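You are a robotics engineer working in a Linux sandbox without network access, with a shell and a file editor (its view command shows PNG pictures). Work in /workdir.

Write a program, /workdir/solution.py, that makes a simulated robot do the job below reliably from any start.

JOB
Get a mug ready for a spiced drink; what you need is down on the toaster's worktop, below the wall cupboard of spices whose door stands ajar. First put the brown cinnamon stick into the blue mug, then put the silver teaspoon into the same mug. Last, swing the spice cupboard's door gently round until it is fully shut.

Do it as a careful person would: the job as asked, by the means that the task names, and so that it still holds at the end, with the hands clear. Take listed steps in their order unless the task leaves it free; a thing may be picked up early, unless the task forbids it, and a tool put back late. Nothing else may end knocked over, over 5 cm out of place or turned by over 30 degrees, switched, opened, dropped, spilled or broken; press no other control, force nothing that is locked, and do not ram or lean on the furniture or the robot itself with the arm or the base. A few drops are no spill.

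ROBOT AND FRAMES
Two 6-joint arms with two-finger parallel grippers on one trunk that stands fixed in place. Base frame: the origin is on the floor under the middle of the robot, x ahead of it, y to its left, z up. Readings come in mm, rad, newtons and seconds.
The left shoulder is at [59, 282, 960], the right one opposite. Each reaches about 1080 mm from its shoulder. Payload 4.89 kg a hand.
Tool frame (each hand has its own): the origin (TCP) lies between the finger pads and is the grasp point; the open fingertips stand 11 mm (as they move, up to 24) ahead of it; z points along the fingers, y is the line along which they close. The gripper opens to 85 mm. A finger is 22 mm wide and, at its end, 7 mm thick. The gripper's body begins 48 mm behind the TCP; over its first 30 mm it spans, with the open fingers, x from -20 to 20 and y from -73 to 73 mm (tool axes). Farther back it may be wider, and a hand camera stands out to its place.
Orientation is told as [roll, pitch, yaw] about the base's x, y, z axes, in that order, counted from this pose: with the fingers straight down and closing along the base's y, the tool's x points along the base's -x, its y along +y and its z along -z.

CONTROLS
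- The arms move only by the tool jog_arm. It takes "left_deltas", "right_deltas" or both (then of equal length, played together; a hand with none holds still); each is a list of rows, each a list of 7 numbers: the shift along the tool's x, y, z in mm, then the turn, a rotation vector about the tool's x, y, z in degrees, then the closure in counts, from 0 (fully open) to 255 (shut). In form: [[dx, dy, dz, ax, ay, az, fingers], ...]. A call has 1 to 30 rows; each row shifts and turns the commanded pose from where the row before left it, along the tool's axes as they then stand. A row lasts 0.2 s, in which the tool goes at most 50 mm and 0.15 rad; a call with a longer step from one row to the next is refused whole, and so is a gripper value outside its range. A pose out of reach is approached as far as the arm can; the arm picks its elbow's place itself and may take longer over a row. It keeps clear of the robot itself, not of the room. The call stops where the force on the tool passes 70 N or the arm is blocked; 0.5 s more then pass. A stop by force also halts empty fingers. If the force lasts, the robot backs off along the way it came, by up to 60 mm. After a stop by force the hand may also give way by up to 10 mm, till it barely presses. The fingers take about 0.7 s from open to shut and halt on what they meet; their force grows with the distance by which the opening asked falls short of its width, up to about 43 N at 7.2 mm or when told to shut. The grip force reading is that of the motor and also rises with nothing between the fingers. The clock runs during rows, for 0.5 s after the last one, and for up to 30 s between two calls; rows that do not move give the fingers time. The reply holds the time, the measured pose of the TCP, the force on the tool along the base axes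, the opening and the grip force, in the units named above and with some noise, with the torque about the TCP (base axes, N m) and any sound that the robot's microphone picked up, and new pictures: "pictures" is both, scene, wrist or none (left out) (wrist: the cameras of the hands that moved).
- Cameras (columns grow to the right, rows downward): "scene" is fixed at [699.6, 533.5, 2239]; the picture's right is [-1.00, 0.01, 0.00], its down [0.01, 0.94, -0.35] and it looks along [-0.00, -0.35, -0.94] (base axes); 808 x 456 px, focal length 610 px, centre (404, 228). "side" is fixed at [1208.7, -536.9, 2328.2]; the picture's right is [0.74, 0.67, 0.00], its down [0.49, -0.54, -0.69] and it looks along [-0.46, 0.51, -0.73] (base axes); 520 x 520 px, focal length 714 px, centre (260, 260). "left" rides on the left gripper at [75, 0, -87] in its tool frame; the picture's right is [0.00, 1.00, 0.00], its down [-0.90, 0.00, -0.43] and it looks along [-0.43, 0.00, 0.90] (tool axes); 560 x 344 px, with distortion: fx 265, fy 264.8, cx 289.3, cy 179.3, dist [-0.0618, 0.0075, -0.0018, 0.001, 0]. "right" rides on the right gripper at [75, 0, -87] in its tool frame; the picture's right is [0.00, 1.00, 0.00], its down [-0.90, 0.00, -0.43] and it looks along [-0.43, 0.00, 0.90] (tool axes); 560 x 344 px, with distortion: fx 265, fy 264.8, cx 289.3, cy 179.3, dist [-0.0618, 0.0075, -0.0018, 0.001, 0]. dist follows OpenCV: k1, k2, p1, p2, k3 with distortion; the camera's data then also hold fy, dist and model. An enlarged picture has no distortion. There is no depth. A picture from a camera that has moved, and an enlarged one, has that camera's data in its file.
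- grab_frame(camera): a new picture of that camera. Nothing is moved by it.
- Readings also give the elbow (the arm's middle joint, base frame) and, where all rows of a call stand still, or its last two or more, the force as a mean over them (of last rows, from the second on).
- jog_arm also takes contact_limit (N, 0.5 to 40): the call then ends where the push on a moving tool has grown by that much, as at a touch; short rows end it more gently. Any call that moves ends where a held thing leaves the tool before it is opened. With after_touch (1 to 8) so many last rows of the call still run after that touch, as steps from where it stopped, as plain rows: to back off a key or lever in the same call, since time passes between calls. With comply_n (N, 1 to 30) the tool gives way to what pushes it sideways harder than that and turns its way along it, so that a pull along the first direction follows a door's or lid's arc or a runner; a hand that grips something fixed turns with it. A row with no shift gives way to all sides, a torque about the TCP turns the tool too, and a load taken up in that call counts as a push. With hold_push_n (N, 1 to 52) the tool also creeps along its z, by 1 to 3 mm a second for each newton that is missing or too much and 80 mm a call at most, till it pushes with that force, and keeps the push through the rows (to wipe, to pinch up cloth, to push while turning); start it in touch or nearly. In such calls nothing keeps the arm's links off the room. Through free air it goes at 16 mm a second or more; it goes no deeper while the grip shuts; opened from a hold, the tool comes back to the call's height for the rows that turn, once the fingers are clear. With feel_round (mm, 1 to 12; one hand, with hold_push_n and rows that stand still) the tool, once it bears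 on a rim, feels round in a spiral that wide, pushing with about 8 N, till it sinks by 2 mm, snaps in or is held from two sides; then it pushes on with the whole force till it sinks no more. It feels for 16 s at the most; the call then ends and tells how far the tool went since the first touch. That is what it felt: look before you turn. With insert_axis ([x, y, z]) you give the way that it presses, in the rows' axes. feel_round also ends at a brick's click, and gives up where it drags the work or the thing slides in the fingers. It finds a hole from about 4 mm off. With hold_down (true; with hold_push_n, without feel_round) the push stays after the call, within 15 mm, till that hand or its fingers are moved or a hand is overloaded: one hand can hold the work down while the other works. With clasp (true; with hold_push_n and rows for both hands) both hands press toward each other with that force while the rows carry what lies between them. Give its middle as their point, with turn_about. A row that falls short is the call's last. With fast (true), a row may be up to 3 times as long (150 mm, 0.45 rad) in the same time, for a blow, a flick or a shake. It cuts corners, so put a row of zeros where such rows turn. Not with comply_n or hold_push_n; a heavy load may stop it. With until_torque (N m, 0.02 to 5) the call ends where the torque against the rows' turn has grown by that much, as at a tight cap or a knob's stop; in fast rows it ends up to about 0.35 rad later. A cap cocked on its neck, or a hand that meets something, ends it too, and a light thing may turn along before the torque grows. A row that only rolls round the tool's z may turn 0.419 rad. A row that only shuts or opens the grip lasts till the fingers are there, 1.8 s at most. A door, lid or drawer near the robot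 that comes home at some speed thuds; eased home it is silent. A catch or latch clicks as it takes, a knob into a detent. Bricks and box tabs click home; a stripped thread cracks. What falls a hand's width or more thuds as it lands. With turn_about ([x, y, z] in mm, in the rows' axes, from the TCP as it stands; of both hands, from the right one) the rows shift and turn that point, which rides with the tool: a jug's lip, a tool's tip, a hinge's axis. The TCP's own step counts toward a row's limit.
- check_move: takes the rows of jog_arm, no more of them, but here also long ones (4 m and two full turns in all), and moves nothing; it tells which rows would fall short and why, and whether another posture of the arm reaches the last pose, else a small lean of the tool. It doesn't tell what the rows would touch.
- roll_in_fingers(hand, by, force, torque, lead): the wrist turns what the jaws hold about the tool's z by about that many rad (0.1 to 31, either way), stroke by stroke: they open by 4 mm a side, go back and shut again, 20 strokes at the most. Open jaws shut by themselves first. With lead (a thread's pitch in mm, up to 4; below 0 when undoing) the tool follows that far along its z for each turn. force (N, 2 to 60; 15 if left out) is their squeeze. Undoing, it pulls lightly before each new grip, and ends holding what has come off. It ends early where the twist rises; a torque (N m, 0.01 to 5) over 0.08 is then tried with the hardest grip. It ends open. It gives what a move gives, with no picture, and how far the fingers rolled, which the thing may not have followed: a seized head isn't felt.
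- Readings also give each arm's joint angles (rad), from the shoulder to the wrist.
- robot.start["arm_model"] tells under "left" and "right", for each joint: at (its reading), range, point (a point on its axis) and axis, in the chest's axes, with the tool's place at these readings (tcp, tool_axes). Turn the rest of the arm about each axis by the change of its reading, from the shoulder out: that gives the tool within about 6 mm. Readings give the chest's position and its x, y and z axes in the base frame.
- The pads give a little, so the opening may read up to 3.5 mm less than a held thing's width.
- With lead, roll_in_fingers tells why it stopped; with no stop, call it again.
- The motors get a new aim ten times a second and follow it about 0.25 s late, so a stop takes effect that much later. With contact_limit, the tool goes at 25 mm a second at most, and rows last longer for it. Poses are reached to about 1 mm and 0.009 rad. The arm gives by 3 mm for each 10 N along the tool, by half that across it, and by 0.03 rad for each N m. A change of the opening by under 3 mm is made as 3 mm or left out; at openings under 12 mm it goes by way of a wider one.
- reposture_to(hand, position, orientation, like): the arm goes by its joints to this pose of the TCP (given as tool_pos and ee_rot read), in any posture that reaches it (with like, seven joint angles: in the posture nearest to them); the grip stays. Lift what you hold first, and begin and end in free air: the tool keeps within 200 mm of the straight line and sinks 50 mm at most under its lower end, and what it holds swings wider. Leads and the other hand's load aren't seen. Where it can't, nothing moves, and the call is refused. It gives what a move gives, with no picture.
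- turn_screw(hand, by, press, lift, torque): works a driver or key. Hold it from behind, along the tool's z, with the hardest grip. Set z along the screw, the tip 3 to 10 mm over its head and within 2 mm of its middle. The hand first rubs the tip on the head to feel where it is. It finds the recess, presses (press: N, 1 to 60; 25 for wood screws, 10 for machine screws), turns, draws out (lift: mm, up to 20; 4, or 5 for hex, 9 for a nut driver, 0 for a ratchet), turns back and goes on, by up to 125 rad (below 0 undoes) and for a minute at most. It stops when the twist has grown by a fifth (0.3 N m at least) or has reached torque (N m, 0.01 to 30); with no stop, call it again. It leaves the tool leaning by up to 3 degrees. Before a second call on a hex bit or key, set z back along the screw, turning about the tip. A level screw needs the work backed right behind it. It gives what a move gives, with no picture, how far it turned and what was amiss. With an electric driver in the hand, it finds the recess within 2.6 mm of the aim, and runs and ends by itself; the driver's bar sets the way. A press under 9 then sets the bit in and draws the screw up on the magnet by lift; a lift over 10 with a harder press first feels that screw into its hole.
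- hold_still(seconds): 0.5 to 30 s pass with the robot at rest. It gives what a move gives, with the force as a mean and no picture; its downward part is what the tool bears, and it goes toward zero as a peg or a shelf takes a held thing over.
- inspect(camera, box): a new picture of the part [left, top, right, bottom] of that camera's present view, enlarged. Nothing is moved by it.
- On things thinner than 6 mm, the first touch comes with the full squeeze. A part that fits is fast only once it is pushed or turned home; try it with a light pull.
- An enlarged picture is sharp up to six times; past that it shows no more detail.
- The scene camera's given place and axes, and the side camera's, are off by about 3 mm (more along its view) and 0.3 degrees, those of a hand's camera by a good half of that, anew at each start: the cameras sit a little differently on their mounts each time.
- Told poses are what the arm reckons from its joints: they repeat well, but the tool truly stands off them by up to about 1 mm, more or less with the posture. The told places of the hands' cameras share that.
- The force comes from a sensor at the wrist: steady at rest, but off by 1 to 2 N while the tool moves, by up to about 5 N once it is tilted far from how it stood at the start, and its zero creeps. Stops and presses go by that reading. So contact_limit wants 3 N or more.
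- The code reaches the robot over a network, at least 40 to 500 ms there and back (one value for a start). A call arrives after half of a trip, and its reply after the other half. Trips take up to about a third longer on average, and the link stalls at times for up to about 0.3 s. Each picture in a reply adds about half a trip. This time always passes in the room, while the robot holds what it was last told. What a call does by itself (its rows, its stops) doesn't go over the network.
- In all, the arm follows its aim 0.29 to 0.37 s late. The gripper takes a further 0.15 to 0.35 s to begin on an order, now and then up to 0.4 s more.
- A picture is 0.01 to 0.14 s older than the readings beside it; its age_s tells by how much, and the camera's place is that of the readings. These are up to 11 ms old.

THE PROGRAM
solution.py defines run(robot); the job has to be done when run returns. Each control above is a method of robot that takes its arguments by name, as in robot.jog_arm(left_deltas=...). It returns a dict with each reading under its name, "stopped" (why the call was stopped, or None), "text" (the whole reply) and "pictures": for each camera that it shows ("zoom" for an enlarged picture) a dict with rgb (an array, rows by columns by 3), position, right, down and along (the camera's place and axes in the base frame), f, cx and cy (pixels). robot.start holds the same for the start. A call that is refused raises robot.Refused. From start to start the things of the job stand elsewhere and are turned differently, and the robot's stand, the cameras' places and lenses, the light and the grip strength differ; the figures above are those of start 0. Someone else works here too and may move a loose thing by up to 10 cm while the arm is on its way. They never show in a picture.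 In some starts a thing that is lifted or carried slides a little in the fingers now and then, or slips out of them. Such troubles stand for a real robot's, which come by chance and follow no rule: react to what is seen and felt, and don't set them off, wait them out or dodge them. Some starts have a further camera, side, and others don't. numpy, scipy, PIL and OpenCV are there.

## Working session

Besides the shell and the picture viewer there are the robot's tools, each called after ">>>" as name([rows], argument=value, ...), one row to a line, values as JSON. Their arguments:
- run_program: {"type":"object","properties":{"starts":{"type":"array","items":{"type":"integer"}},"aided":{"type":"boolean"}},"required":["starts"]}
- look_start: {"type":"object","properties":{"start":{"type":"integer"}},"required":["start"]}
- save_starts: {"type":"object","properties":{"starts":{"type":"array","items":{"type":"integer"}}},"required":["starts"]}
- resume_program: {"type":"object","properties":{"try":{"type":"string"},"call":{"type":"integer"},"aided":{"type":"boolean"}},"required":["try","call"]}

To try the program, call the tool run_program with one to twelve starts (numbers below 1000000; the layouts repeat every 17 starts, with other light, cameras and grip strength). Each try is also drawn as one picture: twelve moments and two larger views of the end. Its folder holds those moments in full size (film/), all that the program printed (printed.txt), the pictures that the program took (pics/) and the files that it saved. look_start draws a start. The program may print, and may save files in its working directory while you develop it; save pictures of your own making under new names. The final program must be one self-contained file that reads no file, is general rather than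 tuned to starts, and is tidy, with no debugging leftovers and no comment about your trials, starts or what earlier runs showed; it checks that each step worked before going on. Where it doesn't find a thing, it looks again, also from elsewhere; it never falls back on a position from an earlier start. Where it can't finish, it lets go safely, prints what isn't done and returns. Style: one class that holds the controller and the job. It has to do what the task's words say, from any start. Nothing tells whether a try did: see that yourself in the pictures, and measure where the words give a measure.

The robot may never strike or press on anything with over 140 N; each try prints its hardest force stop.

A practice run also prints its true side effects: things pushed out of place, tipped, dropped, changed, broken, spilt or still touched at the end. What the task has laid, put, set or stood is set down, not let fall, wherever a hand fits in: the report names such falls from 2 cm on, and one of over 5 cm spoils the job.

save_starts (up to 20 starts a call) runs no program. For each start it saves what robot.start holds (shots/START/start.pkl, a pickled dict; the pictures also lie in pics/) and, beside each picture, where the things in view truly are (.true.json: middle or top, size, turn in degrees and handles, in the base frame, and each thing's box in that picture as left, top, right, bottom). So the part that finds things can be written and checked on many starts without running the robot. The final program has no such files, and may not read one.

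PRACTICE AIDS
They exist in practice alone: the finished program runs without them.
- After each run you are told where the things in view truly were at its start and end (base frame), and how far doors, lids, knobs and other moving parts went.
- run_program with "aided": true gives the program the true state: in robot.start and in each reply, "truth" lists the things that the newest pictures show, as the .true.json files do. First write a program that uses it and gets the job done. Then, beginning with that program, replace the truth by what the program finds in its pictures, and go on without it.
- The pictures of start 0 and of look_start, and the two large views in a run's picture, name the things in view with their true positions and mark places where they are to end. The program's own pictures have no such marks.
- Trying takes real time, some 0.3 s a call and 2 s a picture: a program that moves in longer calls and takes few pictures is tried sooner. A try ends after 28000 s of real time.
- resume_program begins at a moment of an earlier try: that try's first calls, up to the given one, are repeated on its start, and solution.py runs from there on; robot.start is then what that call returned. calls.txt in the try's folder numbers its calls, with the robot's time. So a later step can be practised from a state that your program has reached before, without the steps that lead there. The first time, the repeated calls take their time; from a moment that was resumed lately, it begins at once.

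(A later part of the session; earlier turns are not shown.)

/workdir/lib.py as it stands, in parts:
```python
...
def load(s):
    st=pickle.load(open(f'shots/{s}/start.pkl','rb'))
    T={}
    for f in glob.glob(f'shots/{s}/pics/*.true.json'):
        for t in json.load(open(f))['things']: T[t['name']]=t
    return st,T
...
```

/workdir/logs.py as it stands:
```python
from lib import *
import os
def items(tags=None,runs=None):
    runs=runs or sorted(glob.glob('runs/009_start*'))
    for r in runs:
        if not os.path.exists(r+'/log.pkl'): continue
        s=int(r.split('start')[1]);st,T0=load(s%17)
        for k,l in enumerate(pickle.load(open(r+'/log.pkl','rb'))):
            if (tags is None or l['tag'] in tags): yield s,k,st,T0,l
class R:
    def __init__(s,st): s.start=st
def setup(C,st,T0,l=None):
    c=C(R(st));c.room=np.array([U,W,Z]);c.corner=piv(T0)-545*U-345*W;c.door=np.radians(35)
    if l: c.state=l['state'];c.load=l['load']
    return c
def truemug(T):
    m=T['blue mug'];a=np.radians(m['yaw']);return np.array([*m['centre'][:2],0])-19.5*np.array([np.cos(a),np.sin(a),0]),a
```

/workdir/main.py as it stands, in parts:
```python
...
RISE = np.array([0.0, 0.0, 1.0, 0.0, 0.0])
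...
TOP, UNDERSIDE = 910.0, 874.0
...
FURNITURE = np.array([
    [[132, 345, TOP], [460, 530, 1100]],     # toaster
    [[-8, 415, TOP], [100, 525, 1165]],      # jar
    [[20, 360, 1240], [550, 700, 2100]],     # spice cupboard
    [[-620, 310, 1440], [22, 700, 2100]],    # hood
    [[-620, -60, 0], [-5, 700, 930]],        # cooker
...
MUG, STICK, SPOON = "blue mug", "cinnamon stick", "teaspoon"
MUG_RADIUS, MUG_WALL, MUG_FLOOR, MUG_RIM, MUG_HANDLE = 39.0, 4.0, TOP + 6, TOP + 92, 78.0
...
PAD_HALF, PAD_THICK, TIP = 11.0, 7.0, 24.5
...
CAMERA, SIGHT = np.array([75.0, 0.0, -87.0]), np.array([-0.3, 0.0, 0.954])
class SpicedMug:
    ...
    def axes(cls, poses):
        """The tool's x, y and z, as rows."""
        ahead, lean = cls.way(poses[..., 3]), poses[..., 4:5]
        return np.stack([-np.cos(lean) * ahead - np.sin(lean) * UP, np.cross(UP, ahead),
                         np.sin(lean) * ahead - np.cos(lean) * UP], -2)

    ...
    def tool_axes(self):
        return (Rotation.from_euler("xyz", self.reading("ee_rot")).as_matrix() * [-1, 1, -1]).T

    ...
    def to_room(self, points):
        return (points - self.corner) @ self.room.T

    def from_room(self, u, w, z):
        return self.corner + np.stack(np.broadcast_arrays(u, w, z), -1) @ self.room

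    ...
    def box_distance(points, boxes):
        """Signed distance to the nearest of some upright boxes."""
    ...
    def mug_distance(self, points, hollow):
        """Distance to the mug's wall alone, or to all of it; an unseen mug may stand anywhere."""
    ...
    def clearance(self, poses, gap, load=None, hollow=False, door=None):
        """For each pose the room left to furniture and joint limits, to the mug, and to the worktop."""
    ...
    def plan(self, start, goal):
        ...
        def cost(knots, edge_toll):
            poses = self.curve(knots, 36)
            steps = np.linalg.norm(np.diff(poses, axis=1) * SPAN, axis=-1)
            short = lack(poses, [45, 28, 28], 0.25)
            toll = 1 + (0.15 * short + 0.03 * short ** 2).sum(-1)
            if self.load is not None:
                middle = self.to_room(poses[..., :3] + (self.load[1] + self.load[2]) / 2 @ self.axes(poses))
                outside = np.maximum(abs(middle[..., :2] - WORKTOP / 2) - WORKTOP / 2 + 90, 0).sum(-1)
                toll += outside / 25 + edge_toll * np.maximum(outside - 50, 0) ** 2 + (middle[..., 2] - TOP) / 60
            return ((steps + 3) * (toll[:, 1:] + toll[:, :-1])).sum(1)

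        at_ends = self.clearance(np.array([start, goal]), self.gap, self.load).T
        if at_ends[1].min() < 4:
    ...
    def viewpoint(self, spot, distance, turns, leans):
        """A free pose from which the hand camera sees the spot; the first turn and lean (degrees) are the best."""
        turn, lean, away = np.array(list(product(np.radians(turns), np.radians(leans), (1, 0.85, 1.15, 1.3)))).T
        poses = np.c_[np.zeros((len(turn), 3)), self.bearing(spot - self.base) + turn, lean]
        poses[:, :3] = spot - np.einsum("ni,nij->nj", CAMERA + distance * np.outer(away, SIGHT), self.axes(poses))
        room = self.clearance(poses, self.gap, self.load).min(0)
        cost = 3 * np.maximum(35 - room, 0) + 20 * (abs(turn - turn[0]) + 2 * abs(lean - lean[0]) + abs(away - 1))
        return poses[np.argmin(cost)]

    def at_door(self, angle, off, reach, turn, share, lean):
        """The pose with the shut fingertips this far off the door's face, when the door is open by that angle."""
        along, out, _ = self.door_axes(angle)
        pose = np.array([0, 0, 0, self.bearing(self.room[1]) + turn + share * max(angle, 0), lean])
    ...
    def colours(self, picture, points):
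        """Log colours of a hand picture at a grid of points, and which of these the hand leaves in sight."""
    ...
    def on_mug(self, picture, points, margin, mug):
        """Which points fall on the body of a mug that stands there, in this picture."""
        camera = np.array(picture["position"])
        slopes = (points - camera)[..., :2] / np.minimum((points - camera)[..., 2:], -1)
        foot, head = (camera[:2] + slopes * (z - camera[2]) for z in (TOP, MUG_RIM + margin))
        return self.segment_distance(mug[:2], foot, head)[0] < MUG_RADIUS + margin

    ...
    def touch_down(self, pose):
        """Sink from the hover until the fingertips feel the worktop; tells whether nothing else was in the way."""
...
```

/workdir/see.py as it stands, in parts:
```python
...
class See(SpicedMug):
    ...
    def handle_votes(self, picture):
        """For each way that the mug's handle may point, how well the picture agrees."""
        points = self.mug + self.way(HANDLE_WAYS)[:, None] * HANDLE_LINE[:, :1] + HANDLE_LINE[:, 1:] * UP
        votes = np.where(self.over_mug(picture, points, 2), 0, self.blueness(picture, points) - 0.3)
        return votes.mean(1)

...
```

```bash
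cd /workdir && cp main_v5.py solution.py && cut -c1-330 runs/033_start5012/dev.txt | tail -n +15
```

```text
        -3.08032577e-01,  1.20427718e+00]]), np.float64(14.451326206513048))
t110 jog 26 [ 695.  295. 1117.] [-108.   35.] w 12.0 41.7   HELD d [ 1. -1. -1.] tilt -1
      F [-0.7  1.6 -1.2] [-0.29 -0.07  0.08] None {'cinnamon stick': ([677.0, 225.0, 941.0], -10.0, 34), 'teaspoon': ([704.0, 325.0, 1069.0], -108.0, 34)}
      tip [ 721.  376. 1030.]
  OBS0 look_into_mug  | blue 0.63 v0.8 SEEN e2.1
t115 jog 12 [ 670.  218. 1148.] [-108.   76.] w 12.0 42.2   HELD d [1. 0. 0.] tilt -1
      F [-3.7  2.4 -2. ] [-0.39 -0.06  0.55] None {'cinnamon stick': ([677.0, 225.0, 941.0], -10.0, 34), 'teaspoon': ([668.0, 210.0, 1092.0], -107.0, 75)}
      tip [ 673.  226. 1027.]
t120 jog 23 [ 674.  228. 1057.] [-107.   76.] w 12.0 42.0   HELD d [ 1.  0. -1.] tilt -1
      F [-3.5  2.3 -2. ] [-0.39 -0.04  0.55] None {'cinnamon stick': ([676.0, 223.0, 941.0], -13.0, 34), 'teaspoon': ([672.0, 221.0, 1001.0], -108.0, 75)}
      tip [676. 236. 936.]
   CHANGED cinnamon stick [676.0, 223.0, 941.0] -13.0 -> [674.0, 218.0, 943.0] -19.0 38
t125 jog 20 [ 674.  228. 1038.] [-108.   76.] w 12.0 41.7 row 19 (left hand): the force on the tool changed by as much as   HELD d [ 1.  0. -0.] tilt -1
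      F [-4.   2.6 -0.3] [-0.3  -0.05  0.6 ] stopped in row 19 (left hand): the force on the tool changed by as much as was asked; the commanded pose now lies on the row's line, as far along as the tool got {'cinnamon stick': ([674.0, 218.0, 943.0], -19.0, 38), 'teaspoon': ([672.0, 221.0, 982.0], -108.0, 75)}
      tip [677. 236. 917.]
   CHANGED teaspoon [672.0, 221.0, 982.0] -108.0 -> [676.0, 213.0, 973.0] -92.0 54
t127 jog 4 [ 674.  228. 1038.] [-108.   76.] w 19.6 0.1   
      F [-4.1  2.2 -1.7] [-0.37 -0.04  0.6 ] None {'cinnamon stick': ([674.0, 219.0, 943.0], -19.0, 38), 'teaspoon': ([676.0, 213.0, 973.0], -92.0, 54)}
t131 jog 14 [ 671.  217. 1148.] [-108.   76.] w 20.0 0.0   
      F [-3.8  2.4 -2. ] [-0.41 -0.05  0.57] None {'cinnamon stick': ([674.0, 219.0, 943.0], -19.0, 38), 'teaspoon': ([676.0, 213.0, 973.0], -92.0, 54)}
t137 jog 23 [ 603.  248. 1117.] [-18.  35.] w 30.0 0.1   
      F [-1.1  0.3 -0.6] [-0.09 -0.17  0.  ] None {'cinnamon stick': ([674.0, 219.0, 943.0], -19.0, 38), 'teaspoon': ([676.0, 213.0, 973.0], -92.0, 54)}
  OBS2 look_into_mug  | blue 0.92 v1.0 SEEN e4.0 | teas 0.34 v0.3  e85.9,106.8,-115
INMUG teaspoon True [676.0, 213.0, 973.0]
True
```

```bash
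cd /workdir && cat t29.py; python replay.py runs/029_start5012 | grep -E '^(039|041|044|086|091|093|100|104|106|109|122|131|134|137|176|185|188|191)' | cut -c1-220; python t29.py runs/029_start5012 41 91 100 104 122 176
```

```text
from logs import *
from main import *
import sys
r=sys.argv[1];s=int(r.split('start')[1]);st,T=load(s%17);c=SpicedMug(R(st))
L=sorted(glob.glob(r+'/pics/*_left.png'));c.find_worktop(loadpic(L[1]));c.door=np.radians(35)
print('room err',c.to_room(piv(T))[:2]-HINGE,np.degrees(c.bearing(c.room[0]))+45, c.to_room(piv(T)-545*U-345*W),c.to_room(piv(T)-45*U-345*W))
p0=st['pictures']['left'];M=np.array([p0[k] for k in('right','down','along')])@c.tool_axes().T
c.places[MUG]=truemug(T)[0];rows=[]
for n in sys.argv[2:]:
    p=loadpic(f'{r}/pics/{n}_left.png');ax=M.T@np.array([p[k] for k in('right','down','along')])
    c.state=dict(c.state,left_tool_pos=p['position']-CAMERA@ax,left_ee_rot=Rotation.from_matrix(ax.T*[-1,1,-1]).as_euler('xyz'),left_gripper_width=30)
    g=c.grid((-50,-50),WORKTOP+(50,90),1.0);f,cl=c.contrasts(p,g)[SPOON]
    lg,_=c.colours(p,c.from_room(g[...,0],g[...,1],TOP+4));a=np.uint8((np.exp(lg)-12).clip(0,255))[::-1,:,::-1]
    m=np.uint8(np.dstack([f*cl,f*cl,np.where(cl,f,.4)])*255)[::-1]
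    rows.append(np.hstack([p['rgb'][...,::-1],a[-344:],m[-344:]]))
cv2.imwrite('v3.png',cv2.resize(np.vstack(rows),None,fx=.8,fy=.8,interpolation=cv2.INTER_AREA))
039 [834. 149. 974.] [-23.   0.]  | blue 0.10 v0.3  [778.  86.]  | cinn 0.24 v0.0  [722.  49.] -45.0 | teas 0.55 v0.8 SEEN [780. 165.] -22.0
041 [ 760.  172. 1001.] [-20.  25.]  | blue 0.39 v0.4  [674. 225.]  | cinn 0.24 v0.0  [710.  59.] -45.0 | teas 0.32 v0.3  [773. 168.] -21.0
044 [827. 146. 975.] [-22.  -0.]  | blue 0.16 v0.3  [767.  44.]  | cinn 0.24 v0.0  [720.  48.] -45.0 | teas 0.60 v0.8 SEEN [780. 165.] -22.0
086 [ 595.  295. 1083.] [12. 35.]  | blue 0.99 v1.0 SEEN [673. 225.]  | cinn 0.23 v0.0  [695. 692.] -133.0 | teas 0.15 v0.1  [754. 262.] -5.0
091 [ 749.  170. 1019.] [-20.  25.]  | blue 0.47 v0.5  [674. 225.]  | cinn 0.24 v0.0  [693.  77.] -45.0 | teas 0.36 v0.4  [771. 169.] -21.0
093 [ 862.  301. 1010.] [-9. 35.]  | blue 0.07 v0.5  [1059.  271.]  | cinn 0.19 v0.0  [405. 358.] -46.0 | teas 0.23 v0.2  [779. 178.] -31.0
100 [ 764.  206. 1051.] [72. 35.]  | blue 0.91 v0.8 SEEN [676. 221.]  | cinn 0.42 v1.0  [654. 581.] 45.0 | teas 0.25 v0.4  [671. 591.] 41.0
104 [ 712.  435. 1081.] [-73.  15.]  | blue 0.23 v0.4  [662. 301.]  | cinn 0.19 v0.0  [406. 359.] -47.0 | teas 0.47 v0.6 SEEN [773. 171.] 155.0
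106 [ 767.  173. 1003.] [-19.  15.]  | blue 0.33 v0.4  [675. 225.]  | cinn 0.24 v0.0  [697.  74.] -45.0 | teas 0.48 v0.6 SEEN [772. 170.] -22.0
109 [772. 169. 976.] [-22. -15.]  | blue 0.26 v0.3  [675. 224.]  | cinn 0.24 v0.0  [665. 103.] -45.0 | teas 0.79 v0.9 SEEN [775. 168.] -22.0
122 [ 748.  169. 1019.] [-20.  25.]  | blue 0.46 v0.5  [674. 225.]  | cinn 0.24 v0.0  [699.  69.] -45.0 | teas 0.35 v0.4  [777. 169.] -22.0
131 [ 764.  206. 1054.] [72. 35.]  | blue 0.93 v0.8 SEEN [675. 221.]  | cinn 0.40 v1.0  [645. 606.] -135.0 | teas 0.26 v0.2  [779. 168.] -24.0
134 [ 713.  435. 1083.] [-73.  15.]  | blue 0.24 v0.4  [661. 301.]  | cinn 0.19 v0.0  [407. 405.] -135.0 | teas 0.44 v0.8 SEEN [781. 170.] -26.0
137 [ 717.  146. 1050.] [21. 25.]  | blue 1.06 v1.0 SEEN [673. 223.]  | cinn 0.24 v0.0  [703.  65.] -45.0 | teas 0.67 v1.0 SEEN [775. 166.] -22.0
176 [ 749.  170. 1020.] [-20.  25.]  | blue 0.46 v0.5  [675. 225.]  | cinn 0.24 v0.0  [691.  78.] -45.0 | teas 0.37 v0.4  [770. 172.] -23.0
185 [ 764.  206. 1052.] [72. 35.]  | blue 0.92 v0.8 SEEN [676. 222.]  | cinn 0.41 v1.0  [644. 603.] 46.0 | teas 0.27 v0.6  [675. 595.] 40.0
188 [ 712.  435. 1081.] [-73.  15.]  | blue 0.24 v0.4  [663. 303.]  | cinn 0.19 v0.0  [408. 405.] -136.0 | teas 0.39 v0.6 SEEN [775. 173.] -26.0
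191 [ 766.  174. 1002.] [-19.  15.]  | blue 0.34 v0.4  [676. 225.]  | cinn 0.24 v0.0  [696.  74.] -45.0 | teas 0.45 v0.6 SEEN [771. 172.] -23.0
room err [-0.54878058  1.19264565] 0.035343190782541 [-0.76149187  1.52889726  0.        ] [499.238413     1.22046976   0.        ]Traceback (most recent call last):
  File "/workdir/t29.py", line 10, in <module>
    p=loadpic(f'{r}/pics/{n}_left.png');ax=M.T@np.array([p[k] for k in('right','down','along')])
  File "/workdir/lib.py", line 41, in loadpic
    p=json.load(open(f.replace('.png','.json')))
                ~~~~^^^^^^^^^^^^^^^^^^^^^^^^^^^
FileNotFoundError: [Errno 2] No such file or directory: 'runs/029_start5012/pics/41_left.json'
```

View /workdir/v3.png

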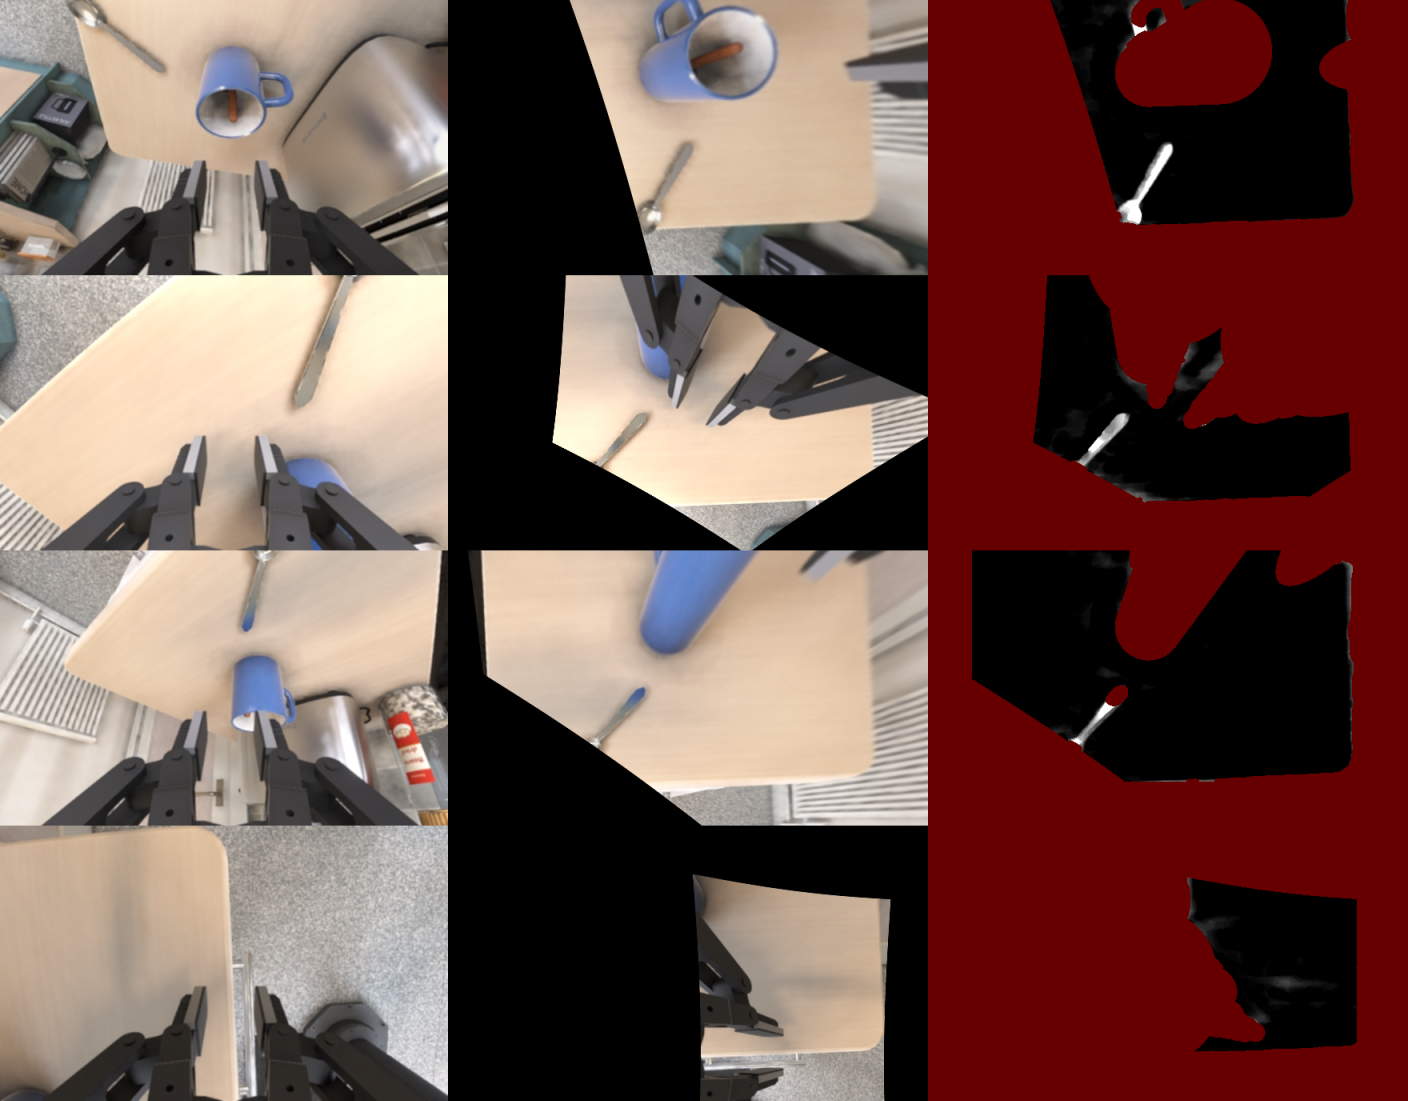

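```bash
cd /workdir && python t29.py runs/029_start5012 041 091 100 104 106
```

```text
room err [-0.54878058  1.19264565] 0.035343190782541 [-0.76149187  1.52889726  0.        ] [499.238413     1.22046976   0.        ]
```

View /workdir/v3.png

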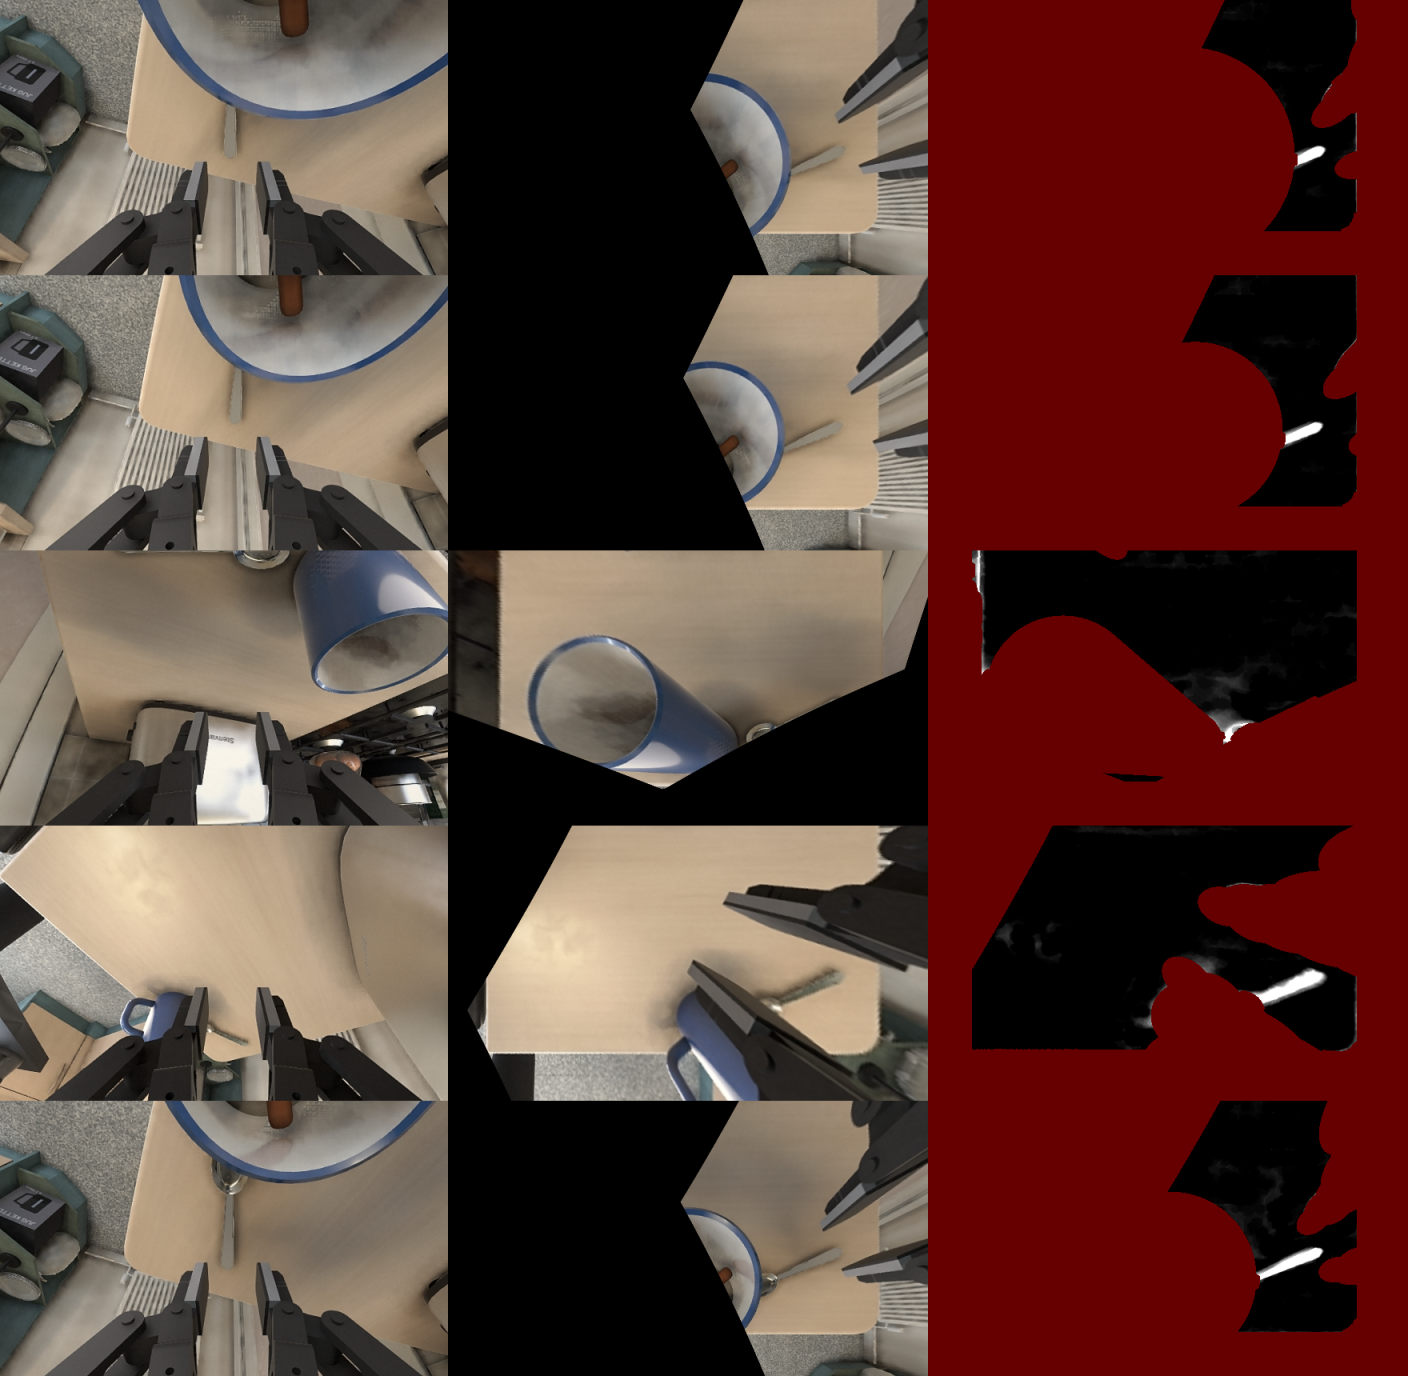

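```bash
cd /workdir && cp main.py main_v6.py && python - <<'E'
s=open('main.py').read()
def rep(a,b):
    global s
    assert s.count(a)==1,a
    s=s.replace(a,b)
rep('''        """A free pose from which the hand camera sees the spot; the first turn and lean (degrees) are the best."""
''','''        """A free pose from which the hand camera sees the spot, past the mug if that lies on the worktop.

        The first turn and lean (degrees) are the best.
        """
''')
rep('''        cost = 3 * np.maximum(35 - room, 0) + 20 * (abs(turn - turn[0]) + 2 * abs(lean - lean[0]) + abs(away - 1))
''','''        cost = 3 * np.maximum(35 - room, 0) + 20 * (abs(turn - turn[0]) + 2 * abs(lean - lean[0]) + abs(away - 1))
        if spot[2] < MUG_FLOOR and MUG in self.places:
            cameras, parts = poses[:, :3] + CAMERA @ self.axes(poses), np.linspace(0.1, 1, 10)
            rays = cameras + np.multiply.outer(parts, spot - cameras)
            cost -= 0.4 * np.clip((self.mug_distance(rays, False).T / parts).min(1), -20, 90)
''')
rep('''        if self.load is not None:
            self.touch_down(pose if arrived else self.pose() - (self.pose()[2] - TOP - TIP) * RISE)
            self.load = None
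''','''        if self.load is not None:
            name, *ends = self.load
            self.touch_down(pose if arrived else self.pose() - (self.pose()[2] - TOP - TIP) * RISE)
            if arrived:
                self.places[name], self.doubt[name] = (pose[:3] + ends @ self.axes(pose)) * [1, 1, 0], np.inf
            self.load = None
''')
open('main.py','w').write(s)
E
cat > t41.py <<'E'
from logs import *
import importlib,sys
from multiprocessing import Pool
def job(a):
    mod,s,k=a;m=importlib.import_module(mod);rng=np.random.default_rng(s*100+k)
    st,T=load(s);c=setup(m.SpicedMug,st,T);mug,a=truemug(T)
    if k:
        while True:
            q=c.to_room(mug+np.r_[rng.uniform(-80,80,2),0])
            if 50<q[0]<450 and 45<q[1]<295: break
        mug=c.from_room(q[0],q[1],0.)
    c.places[m.MUG]=mug;c.handle_votes[int(round(np.degrees(a)%360/4))%90]=1;c.gap=30.
    p0=st['pictures']['left'];M=np.array([p0[k] for k in('right','down','along')])@c.tool_axes().T
    uw=rng.uniform([20,20],[480,325],(3000,2));ang=rng.uniform(0,np.pi,3000)
    pts=uw[:,None]+np.linspace(-67,67,20)[None,:,None]*np.c_[np.cos(ang),np.sin(ang)][:,None]
    P=c.from_room(pts[...,0],pts[...,1],m.TOP+4)
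    ok=((pts>8)&(pts<[490,338])).all((1,2))&(c.mug_distance(P,False).min(1)>8);P=P[ok];sh=[];rooms=[]
    for spot,*view in m.VIEWS:
        pose=c.viewpoint(c.from_room(*spot,m.TOP),*view);ax=c.axes(pose);rooms.append(c.clearance(pose,30.).min())
        if rooms[-1]<4: sh.append(np.zeros(len(P)));continue
        c.state=dict(c.state,left_tool_pos=pose[:3],left_ee_rot=m.Rotation.from_matrix(ax.T*[-1,1,-1]).as_euler('xyz'),left_gripper_width=30)
        p=dict(p0,position=pose[:3]+m.CAMERA@ax,**dict(zip(('right','down','along'),M@ax)))
        cl=c.colours(p,P)[1]&~c.on_mug(p,P,6,mug)
        for part in (0.0, 0.15, 0.3, 0.45, 0.6): cl&=c.box_distance(c.to_room(P+part*(p['position']-P)),m.FURNITURE[:2])>10
        sh.append(cl.mean(1))
    sh=np.array(sh);good=sh>.75;first=np.where(good.any(0),good.argmax(0),8)
    return (sh.max(0)<.55).mean(),(good.sum(0)==0).mean(),(good.sum(0)<=1).mean(),first.mean(),min(rooms),np.mean(np.array(rooms)<25)
if __name__=='__main__':
  for mod in sys.argv[1:]:
    with Pool(4) as p: r=np.array(p.map(job,[(mod,s,k) for s in range(17) for k in range(3)]))
    print(mod,'mean',r.mean(0).round(4),'max',r.max(0).round(3),'minroom',r[:,4].min())
E
OMP_NUM_THREADS=1 python t41.py main_v6 main
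```

```text
main_v6 mean [4.00000e-04 2.80000e-03 2.03000e-02 5.39100e-01 3.67541e+01 0.00000e+00] max [5.0000e-03 3.4000e-02 1.0000e-01 1.4870e+00 3.9646e+01 0.0000e+00] minroom 31.76642608642578
main mean [3.00000e-04 2.00000e-03 2.50000e-02 4.52800e-01 3.62418e+01 0.00000e+00] max [6.0000e-03 1.5000e-02 9.5000e-02 1.0550e+00 3.9646e+01 0.0000e+00] minroom 31.80096435546875
```

```bash
cd /workdir && cp main.py solution.py && python -m pyflakes solution.py; awk 'length>120' solution.py; diff main_v5.py solution.py
```

```text
99c99
<         self.waiting, self.stood = [STICK, SPOON], set()
---
>         self.waiting, self.stood, self.blocked = [STICK, SPOON], set(), []
343c343,346
<         """The best path from over the mug to where the load's tip stands on its floor, and its cost."""
---
>         """The best path from over the mug to where the load's tip stands on its floor, and its cost.
> 
>         Headings at which the way down was blocked are shunned: a quarter turn takes the tip past what lies inside.
>         """
366a370
>         shunned = np.pi / 2 - abs(np.subtract.outer(self.blocked, facing + turn)).min(0, initial=np.pi / 2)
368c372
<                 + 1.5 * short + 1e3 * ((far < 14) | (wall < 3)))
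---
>                 + 1.5 * short + 30 * shunned + 1e3 * ((far < 14) | (wall < 3)))
446c450,453
<         """A free pose from which the hand camera sees the spot; the first turn and lean (degrees) are the best."""
---
>         """A free pose from which the hand camera sees the spot, past the mug if that lies on the worktop.
> 
>         The first turn and lean (degrees) are the best.
>         """
451a459,462
>         if spot[2] < MUG_FLOOR and MUG in self.places:
>             cameras, parts = poses[:, :3] + CAMERA @ self.axes(poses), np.linspace(0.1, 1, 10)
>             rays = cameras + np.multiply.outer(parts, spot - cameras)
>             cost -= 0.4 * np.clip((self.mug_distance(rays, False).T / parts).min(1), -20, 90)
920a932
>             name, *ends = self.load
921a934,935
>             if arrived:
>                 self.places[name], self.doubt[name] = (pose[:3] + ends @ self.axes(pose)) * [1, 1, 0], np.inf
947c961
<         for sideways in (0, 9, -9, 0):
---
>         for _ in range(4):
951d964
<             path[:, :3] += np.outer(np.linspace(0, sideways, len(path)), self.axes(path[0])[1])
961a975
>             self.blocked.append(path[0, 3])
969a984
>         self.blocked = []
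python3.13: No module named pyflakes
```

>>> run_program(starts=[6000,6001,6002,6003,6004,6005,6006,6007,6008])

```text
start 6000: the program ran to its end; ended at 197 s after 67 calls; force stops 0; side effects: none; picture: runs/034_start6000/film.png
truly, at the start (base frame, mm): cinnamon stick middle [817.0, 195.0, 914.0], turned 160.0 degrees; tea mug top [773.0, 416.0, 916.0], turned -56.0 degrees; teaspoon middle [675.0, 358.0, 913.0], turned -18.0 degrees; spice cupboard door middle [855.0, 260.0, 1673.0], turned to 35.0 degrees (shut 0.0, open 100.0); blue mug middle [783.0, 401.0, 956.0], turned -56.0 degrees; cooker front right burner knob middle [435.0, 389.0, 818.0], turned to 0.0 degrees (shut 0.0, open 170.0)
truly, at the end (base frame, mm): cinnamon stick middle [784.0, 417.0, 951.0], turned -1.0 degrees; tea mug top [773.0, 416.0, 916.0], turned -56.0 degrees; teaspoon middle [787.0, 415.0, 974.0], turned -1.0 degrees; spice cupboard door middle [933.0, 397.0, 1673.0], turned to -0.0 degrees (shut 0.0, open 100.0); toaster lever middle [982.0, 439.0, 1036.0], slid to -0.0 (shut 0.0, open 76.0); blue mug middle [783.0, 401.0, 956.0], turned -56.0 degrees
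truly, parts that move: spice cupboard door turns from 0 (shut) to 100 (open) degrees: 35 at the start, -0 to 35 on the way, -0 at the end; cooker front right burner knob turns from 0 (shut) to 170 (open) degrees: 0 at the start, 0 to 0 on the way, 0 at the end; toaster lever slides from 0 (shut) to 76 (open) mm: -0 at the start, -0 to -0 on the way, -0 at the end; dishwasher program dial turns from 0 (shut) to 240 (open) degrees: 0 at the start, 0 to 0 on the way, 0 at the end; dishwasher power button slides from 0 (shut) to 2 (open) mm: -0 at the start, -0 to -0 on the way, -0 at the end; dishwasher start button slides from 0 (shut) to 2 (open) mm: -0 at the start, -0 to -0 on the way, -0 at the end

start 6001: the program ran to its end; ended at 148 s after 51 calls; force stops 0; side effects: none; picture: runs/034_start6001/film.png
truly, at the start (base frame, mm): cinnamon stick middle [743.0, 391.0, 914.0], turned 142.0 degrees; teaspoon middle [750.0, 197.0, 913.0], turned 33.0 degrees; spice cupboard door middle [891.0, 225.0, 1673.0], turned to 35.0 degrees (shut 0.0, open 100.0); blue mug middle [651.0, 354.0, 956.0], turned -6.0 degrees; cooker front right burner knob middle [471.0, 353.0, 818.0], turned to 0.0 degrees (shut 0.0, open 170.0); cooker back right burner knob middle [427.0, 397.0, 818.0], turned to -0.0 degrees (shut 0.0, open 170.0)
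truly, at the end (base frame, mm): cinnamon stick middle [633.0, 356.0, 941.0], turned 174.0 degrees; teaspoon middle [646.0, 351.0, 982.0], turned -12.0 degrees; spice cupboard door middle [968.0, 361.0, 1673.0], turned to -0.0 degrees (shut 0.0, open 100.0); toaster lever middle [1018.0, 404.0, 1036.0], slid to -0.0 (shut 0.0, open 76.0); blue mug middle [651.0, 354.0, 956.0], turned -6.0 degrees
truly, parts that move: spice cupboard door turns from 0 (shut) to 100 (open) degrees: 35 at the start, -0 to 35 on the way, -0 at the end; cooker front right burner knob turns from 0 (shut) to 170 (open) degrees: 0 at the start, 0 to 0 on the way, 0 at the end; cooker back right burner knob turns from 0 (shut) to 170 (open) degrees: -0 at the start, -0 to -0 on the way, -0 at the end; dishwasher power button slides from 0 (shut) to 2 (open) mm: -0 at the start, -0 to -0 on the way, -0 at the end; dishwasher program dial turns from 0 (shut) to 240 (open) degrees: 0 at the start, 0 to 0 on the way, 0 at the end; cooker back left burner knob turns from 0 (shut) to 170 (open) degrees: -0 at the start, -0 to -0 on the way, -0 at the end; toaster lever slides from 0 (shut) to 76 (open) mm: -0 at the start, -0 to -0 on the way, -0 at the end; cooker front left burner knob turns from 0 (shut) to 170 (open) degrees: 0 at the start, 0 to 0 on the way, 0 at the end

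start 6002: the program ran to its end; ended at 159 s after 56 calls; force stops 0; side effects: none; picture: runs/034_start6002/film.png
truly, at the start (base frame, mm): cinnamon stick middle [832.0, 102.0, 914.0], turned 38.0 degrees; tea mug top [728.0, 317.0, 916.0], turned 30.0 degrees; teaspoon middle [916.0, 168.0, 913.0], turned 102.0 degrees; spice cupboard door middle [891.0, 225.0, 1673.0], turned to 35.0 degrees (shut 0.0, open 100.0); blue mug middle [744.0, 327.0, 956.0], turned 30.0 degrees; cooker front right burner knob middle [471.0, 353.0, 818.0], turned to 0.0 degrees (shut 0.0, open 170.0); cooker back right burner knob middle [427.0, 397.0, 818.0], turned to -0.0 degrees (shut 0.0, open 170.0)
truly, at the end (base frame, mm): cinnamon stick middle [739.0, 307.0, 952.0], turned 145.0 degrees; tea mug top [728.0, 317.0, 916.0], turned 30.0 degrees; teaspoon middle [743.0, 314.0, 975.0], turned -13.0 degrees; spice cupboard door middle [968.0, 361.0, 1673.0], turned to -0.0 degrees (shut 0.0, open 100.0); blue mug middle [744.0, 327.0, 956.0], turned 30.0 degrees; toaster lever middle [1018.0, 404.0, 1036.0], slid to -0.0 (shut 0.0, open 76.0)
truly, parts that move: spice cupboard door turns from 0 (shut) to 100 (open) degrees: 35 at the start, -0 to 35 on the way, -0 at the end; cooker front right burner knob turns from 0 (shut) to 170 (open) degrees: 0 at the start, 0 to 0 on the way, 0 at the end; cooker back right burner knob turns from 0 (shut) to 170 (open) degrees: -0 at the start, -0 to -0 on the way, -0 at the end; toaster lever slides from 0 (shut) to 76 (open) mm: -0 at the start, -0 to -0 on the way, -0 at the end; dishwasher program dial turns from 0 (shut) to 240 (open) degrees: 0 at the start, 0 to 0 on the way, 0 at the end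; dishwasher power button slides from 0 (shut) to 2 (open) mm: -0 at the start, -0 to -0 on the way, -0 at the end; dishwasher start button slides from 0 (shut) to 2 (open) mm: -0 at the start, -0 to -0 on the way, -0 at the end; cooker front left burner knob turns from 0 (shut) to 170 (open) degrees: 0 at the start, 0 to 0 on the way, 0 at the end

start 6003: the program ran to its end; ended at 187 s after 65 calls; force stops 0; side effects: none; picture: runs/034_start6003/film.png
truly, at the start (base frame, mm): cinnamon stick middle [745.0, 133.0, 914.0], turned 22.0 degrees; teaspoon middle [631.0, 234.0, 913.0], turned 126.0 degrees; spice cupboard door middle [891.0, 225.0, 1673.0], turned to 35.0 degrees (shut 0.0, open 100.0); blue mug middle [812.0, 337.0, 956.0], turned -25.0 degrees; cooker front right burner knob middle [471.0, 353.0, 818.0], turned to 0.0 degrees (shut 0.0, open 170.0); cooker back right burner knob middle [427.0, 397.0, 818.0], turned to -0.0 degrees (shut 0.0, open 170.0)
truly, at the end (base frame, mm): cinnamon stick middle [802.0, 338.0, 950.0], turned 143.0 degrees; teaspoon middle [805.0, 340.0, 973.0], turned -19.0 degrees; spice cupboard door middle [968.0, 361.0, 1673.0], turned to -0.0 degrees (shut 0.0, open 100.0); blue mug middle [812.0, 337.0, 956.0], turned -25.0 degrees; toaster lever middle [1018.0, 404.0, 1036.0], slid to -0.0 (shut 0.0, open 76.0)
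truly, parts that move: spice cupboard door turns from 0 (shut) to 100 (open) degrees: 35 at the start, -0 to 35 on the way, -0 at the end; cooker front right burner knob turns from 0 (shut) to 170 (open) degrees: 0 at the start, 0 to 0 on the way, 0 at the end; cooker back right burner knob turns from 0 (shut) to 170 (open) degrees: -0 at the start, -0 to -0 on the way, -0 at the end; dishwasher program dial turns from 0 (shut) to 240 (open) degrees: 0 at the start, 0 to 0 on the way, 0 at the end; dishwasher power button slides from 0 (shut) to 2 (open) mm: -0 at the start, -0 to -0 on the way, -0 at the end; dishwasher start button slides from 0 (shut) to 2 (open) mm: -0 at the start, -0 to -0 on the way, -0 at the end; toaster lever slides from 0 (shut) to 76 (open) mm: -0 at the start, -0 to -0 on the way, -0 at the end

start 6004: the program ran to its end; ended at 192 s after 69 calls; force stops 0; side effects: none; picture: runs/034_start6004/film.png
truly, at the start (base frame, mm): cinnamon stick middle [815.0, 297.0, 914.0], turned 105.0 degrees; tea mug top [716.0, 438.0, 916.0], turned 4.0 degrees; teaspoon middle [912.0, 264.0, 913.0], turned 23.0 degrees; spice cupboard door middle [891.0, 225.0, 1673.0], turned to 35.0 degrees (shut 0.0, open 100.0); blue mug middle [734.0, 440.0, 956.0], turned 4.0 degrees; cooker front right burner knob middle [471.0, 353.0, 818.0], turned to 0.0 degrees (shut 0.0, open 170.0); cooker back right burner knob middle [427.0, 397.0, 818.0], turned to -0.0 degrees (shut 0.0, open 170.0)
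truly, at the end (base frame, mm): cinnamon stick middle [716.0, 438.0, 941.0], turned -176.0 degrees; teaspoon middle [730.0, 439.0, 981.0], turned 2.0 degrees; spice cupboard door middle [968.0, 361.0, 1673.0], turned to -0.0 degrees (shut 0.0, open 100.0); toaster lever middle [1018.0, 404.0, 1036.0], slid to -0.0 (shut 0.0, open 76.0); blue mug middle [734.0, 440.0, 956.0], turned 4.0 degrees
truly, parts that move: spice cupboard door turns from 0 (shut) to 100 (open) degrees: 35 at the start, -0 to 35 on the way, -0 at the end; cooker front right burner knob turns from 0 (shut) to 170 (open) degrees: 0 at the start, 0 to 0 on the way, 0 at the end; cooker back right burner knob turns from 0 (shut) to 170 (open) degrees: -0 at the start, -0 to -0 on the way, -0 at the end; dishwasher program dial turns from 0 (shut) to 240 (open) degrees: 0 at the start, 0 to 0 on the way, 0 at the end; dishwasher power button slides from 0 (shut) to 2 (open) mm: -0 at the start, -0 to -0 on the way, -0 at the end; toaster lever slides from 0 (shut) to 76 (open) mm: -0 at the start, -0 to -0 on the way, -0 at the end; dishwasher start button slides from 0 (shut) to 2 (open) mm: -0 at the start, -0 to -0 on the way, -0 at the end; cooker back left burner knob turns from 0 (shut) to 170 (open) degrees: -0 at the start, -0 to -0 on the way, -0 at the end

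start 6005: the program ran to its end; ended at 239 s after 87 calls; force stops 0; side effects: none; picture: runs/034_start6005/film.png
truly, at the start (base frame, mm): cinnamon stick middle [771.0, 145.0, 914.0], turned 54.0 degrees; tea mug top [544.0, 419.0, 916.0], turned -73.0 degrees; teaspoon middle [665.0, 238.0, 913.0], turned 28.0 degrees; spice cupboard door middle [820.0, 295.0, 1673.0], turned to 35.0 degrees (shut 0.0, open 100.0); blue mug middle [550.0, 401.0, 956.0], turned -73.0 degrees; cooker front right burner knob middle [400.0, 424.0, 818.0], turned to 0.0 degrees (shut 0.0, open 170.0)
truly, at the end (base frame, mm): cinnamon stick middle [554.0, 425.0, 950.0], turned 159.0 degrees; teaspoon middle [552.0, 428.0, 973.0], turned 38.0 degrees; spice cupboard door middle [897.0, 432.0, 1673.0], turned to -0.0 degrees (shut 0.0, open 100.0); toaster lever middle [947.0, 474.0, 1036.0], slid to -0.0 (shut 0.0, open 76.0)
truly, parts that move: spice cupboard door turns from 0 (shut) to 100 (open) degrees: 35 at the start, -0 to 35 on the way, -0 at the end; cooker front right burner knob turns from 0 (shut) to 170 (open) degrees: 0 at the start, 0 to 0 on the way, 0 at the end; cooker back right burner knob turns from 0 (shut) to 170 (open) degrees: -0 at the start, -0 to -0 on the way, -0 at the end; dishwasher program dial turns from 0 (shut) to 240 (open) degrees: 0 at the start, 0 to 0 on the way, 0 at the end; cooker back left burner knob turns from 0 (shut) to 170 (open) degrees: -0 at the start, -0 to -0 on the way, -0 at the end; toaster lever slides from 0 (shut) to 76 (open) mm: -0 at the start, -0 to -0 on the way, -0 at the end; dishwasher start button slides from 0 (shut) to 2 (open) mm: -0 at the start, -0 to -0 on the way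, -0 at the end; toaster browning dial turns from 0 (shut) to 250 (open) degrees: 100 at the start, 100 to 100 on the way, 100 at the end

start 6006: the program ran to its end; ended at 146 s after 54 calls; force stops 0; side effects: none; picture: runs/034_start6006/film.png
truly, at the start (base frame, mm): cinnamon stick middle [839.0, 60.0, 914.0], turned 71.0 degrees; tea mug top [607.0, 390.0, 916.0], turned 136.0 degrees; teaspoon middle [711.0, 205.0, 913.0], turned -135.0 degrees; spice cupboard door middle [855.0, 260.0, 1673.0], turned to 35.0 degrees (shut 0.0, open 100.0); blue mug middle [594.0, 403.0, 956.0], turned 136.0 degrees; cooker front right burner knob middle [435.0, 389.0, 818.0], turned to 0.0 degrees (shut 0.0, open 170.0)
truly, at the end (base frame, mm): cinnamon stick middle [608.0, 391.0, 941.0], turned -4.0 degrees; teaspoon middle [622.0, 390.0, 982.0], turned -2.0 degrees; spice cupboard door middle [933.0, 397.0, 1673.0], turned to -0.0 degrees (shut 0.0, open 100.0); toaster lever middle [982.0, 439.0, 1036.0], slid to -0.0 (shut 0.0, open 76.0); blue mug middle [594.0, 403.0, 956.0], turned 136.0 degrees
truly, parts that move: spice cupboard door turns from 0 (shut) to 100 (open) degrees: 35 at the start, -0 to 35 on the way, -0 at the end; cooker front right burner knob turns from 0 (shut) to 170 (open) degrees: 0 at the start, 0 to 0 on the way, 0 at the end; dishwasher power button slides from 0 (shut) to 2 (open) mm: -0 at the start, -0 to -0 on the way, -0 at the end; dishwasher program dial turns from 0 (shut) to 240 (open) degrees: 0 at the start, 0 to 0 on the way, 0 at the end; cooker back right burner knob turns from 0 (shut) to 170 (open) degrees: -0 at the start, -0 to -0 on the way, -0 at the end; cooker back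 left burner knob turns from 0 (shut) to 170 (open) degrees: -0 at the start, -0 to -0 on the way, -0 at the end; toaster lever slides from 0 (shut) to 76 (open) mm: -0 at the start, -0 to -0 on the way, -0 at the end; dishwasher start button slides from 0 (shut) to 2 (open) mm: -0 at the start, -0 to -0 on the way, -0 at the end

start 6007: the program ran to its end; ended at 164 s after 54 calls; force stops 0; side effects: none; picture: runs/034_start6007/film.png
truly, at the start (base frame, mm): cinnamon stick middle [727.0, 315.0, 914.0], turned -55.0 degrees; tea mug top [681.0, 452.0, 916.0], turned 27.0 degrees; teaspoon middle [777.0, 160.0, 913.0], turned -150.0 degrees; spice cupboard door middle [855.0, 260.0, 1673.0], turned to 35.0 degrees (shut 0.0, open 100.0); blue mug middle [698.0, 460.0, 956.0], turned 27.0 degrees; cooker front right burner knob middle [435.0, 389.0, 818.0], turned to 0.0 degrees (shut 0.0, open 170.0)
truly, at the end (base frame, mm): cinnamon stick middle [681.0, 452.0, 941.0], turned 2.0 degrees; tea mug top [681.0, 452.0, 916.0], turned 27.0 degrees; teaspoon middle [695.0, 452.0, 981.0], turned 3.0 degrees; spice cupboard door middle [933.0, 397.0, 1673.0], turned to -0.0 degrees (shut 0.0, open 100.0); blue mug middle [697.0, 460.0, 956.0], turned 27.0 degrees; toaster lever middle [982.0, 439.0, 1036.0], slid to -0.0 (shut 0.0, open 76.0)
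truly, parts that move: spice cupboard door turns from 0 (shut) to 100 (open) degrees: 35 at the start, -0 to 35 on the way, -0 at the end; cooker front right burner knob turns from 0 (shut) to 170 (open) degrees: 0 at the start, 0 to 0 on the way, 0 at the end; dishwasher program dial turns from 0 (shut) to 240 (open) degrees: 0 at the start, 0 to 0 on the way, 0 at the end; dishwasher power button slides from 0 (shut) to 2 (open) mm: -0 at the start, -0 to -0 on the way, -0 at the end; cooker back right burner knob turns from 0 (shut) to 170 (open) degrees: -0 at the start, -0 to -0 on the way, -0 at the end; dishwasher start button slides from 0 (shut) to 2 (open) mm: -0 at the start, -0 to -0 on the way, -0 at the end; toaster lever slides from 0 (shut) to 76 (open) mm: -0 at the start, -0 to -0 on the way, -0 at the end; cooker back left burner knob turns from 0 (shut) to 170 (open) degrees: -0 at the start, -0 to -0 on the way, -0 at the end

start 6008: the program ran to its end; ended at 179 s after 56 calls; force stops 0; side effects: none; picture: runs/034_start6008/film.png
truly, at the start (base frame, mm): cinnamon stick middle [844.0, 320.0, 914.0], turned -19.0 degrees; tea mug top [680.0, 433.0, 916.0], turned 176.0 degrees; teaspoon middle [796.0, 204.0, 913.0], turned 130.0 degrees; spice cupboard door middle [820.0, 295.0, 1673.0], turned to 35.0 degrees (shut 0.0, open 100.0); blue mug middle [661.0, 435.0, 956.0], turned 176.0 degrees; cooker front right burner knob middle [400.0, 424.0, 818.0], turned to 0.0 degrees (shut 0.0, open 170.0)
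truly, at the end (base frame, mm): cinnamon stick middle [680.0, 433.0, 941.0], turned 172.0 degrees; tea mug top [680.0, 433.0, 916.0], turned 176.0 degrees; teaspoon middle [694.0, 433.0, 982.0], turned 0.0 degrees; spice cupboard door middle [897.0, 432.0, 1673.0], turned to -0.0 degrees (shut 0.0, open 100.0); blue mug middle [661.0, 435.0, 956.0], turned 176.0 degrees; toaster lever middle [947.0, 474.0, 1036.0], slid to -0.0 (shut 0.0, open 76.0)
truly, parts that move: spice cupboard door turns from 0 (shut) to 100 (open) degrees: 35 at the start, -0 to 35 on the way, -0 at the end; cooker front right burner knob turns from 0 (shut) to 170 (open) degrees: 0 at the start, 0 to 0 on the way, 0 at the end; toaster lever slides from 0 (shut) to 76 (open) mm: -0 at the start, -0 to -0 on the way, -0 at the end; dishwasher program dial turns from 0 (shut) to 240 (open) degrees: 0 at the start, 0 to 0 on the way, 0 at the end; toaster browning dial turns from 0 (shut) to 250 (open) degrees: 100 at the start, 100 to 100 on the way, 100 at the end; dishwasher start button slides from 0 (shut) to 2 (open) mm: -0 at the start, -0 to -0 on the way, -0 at the end; cooker back right burner knob turns from 0 (shut) to 170 (open) degrees: -0 at the start, -0 to -0 on the way, -0 at the end; cooker back left burner knob turns from 0 (shut) to 170 (open) degrees: -0 at the start, -0 to -0 on the way, -0 at the end
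```

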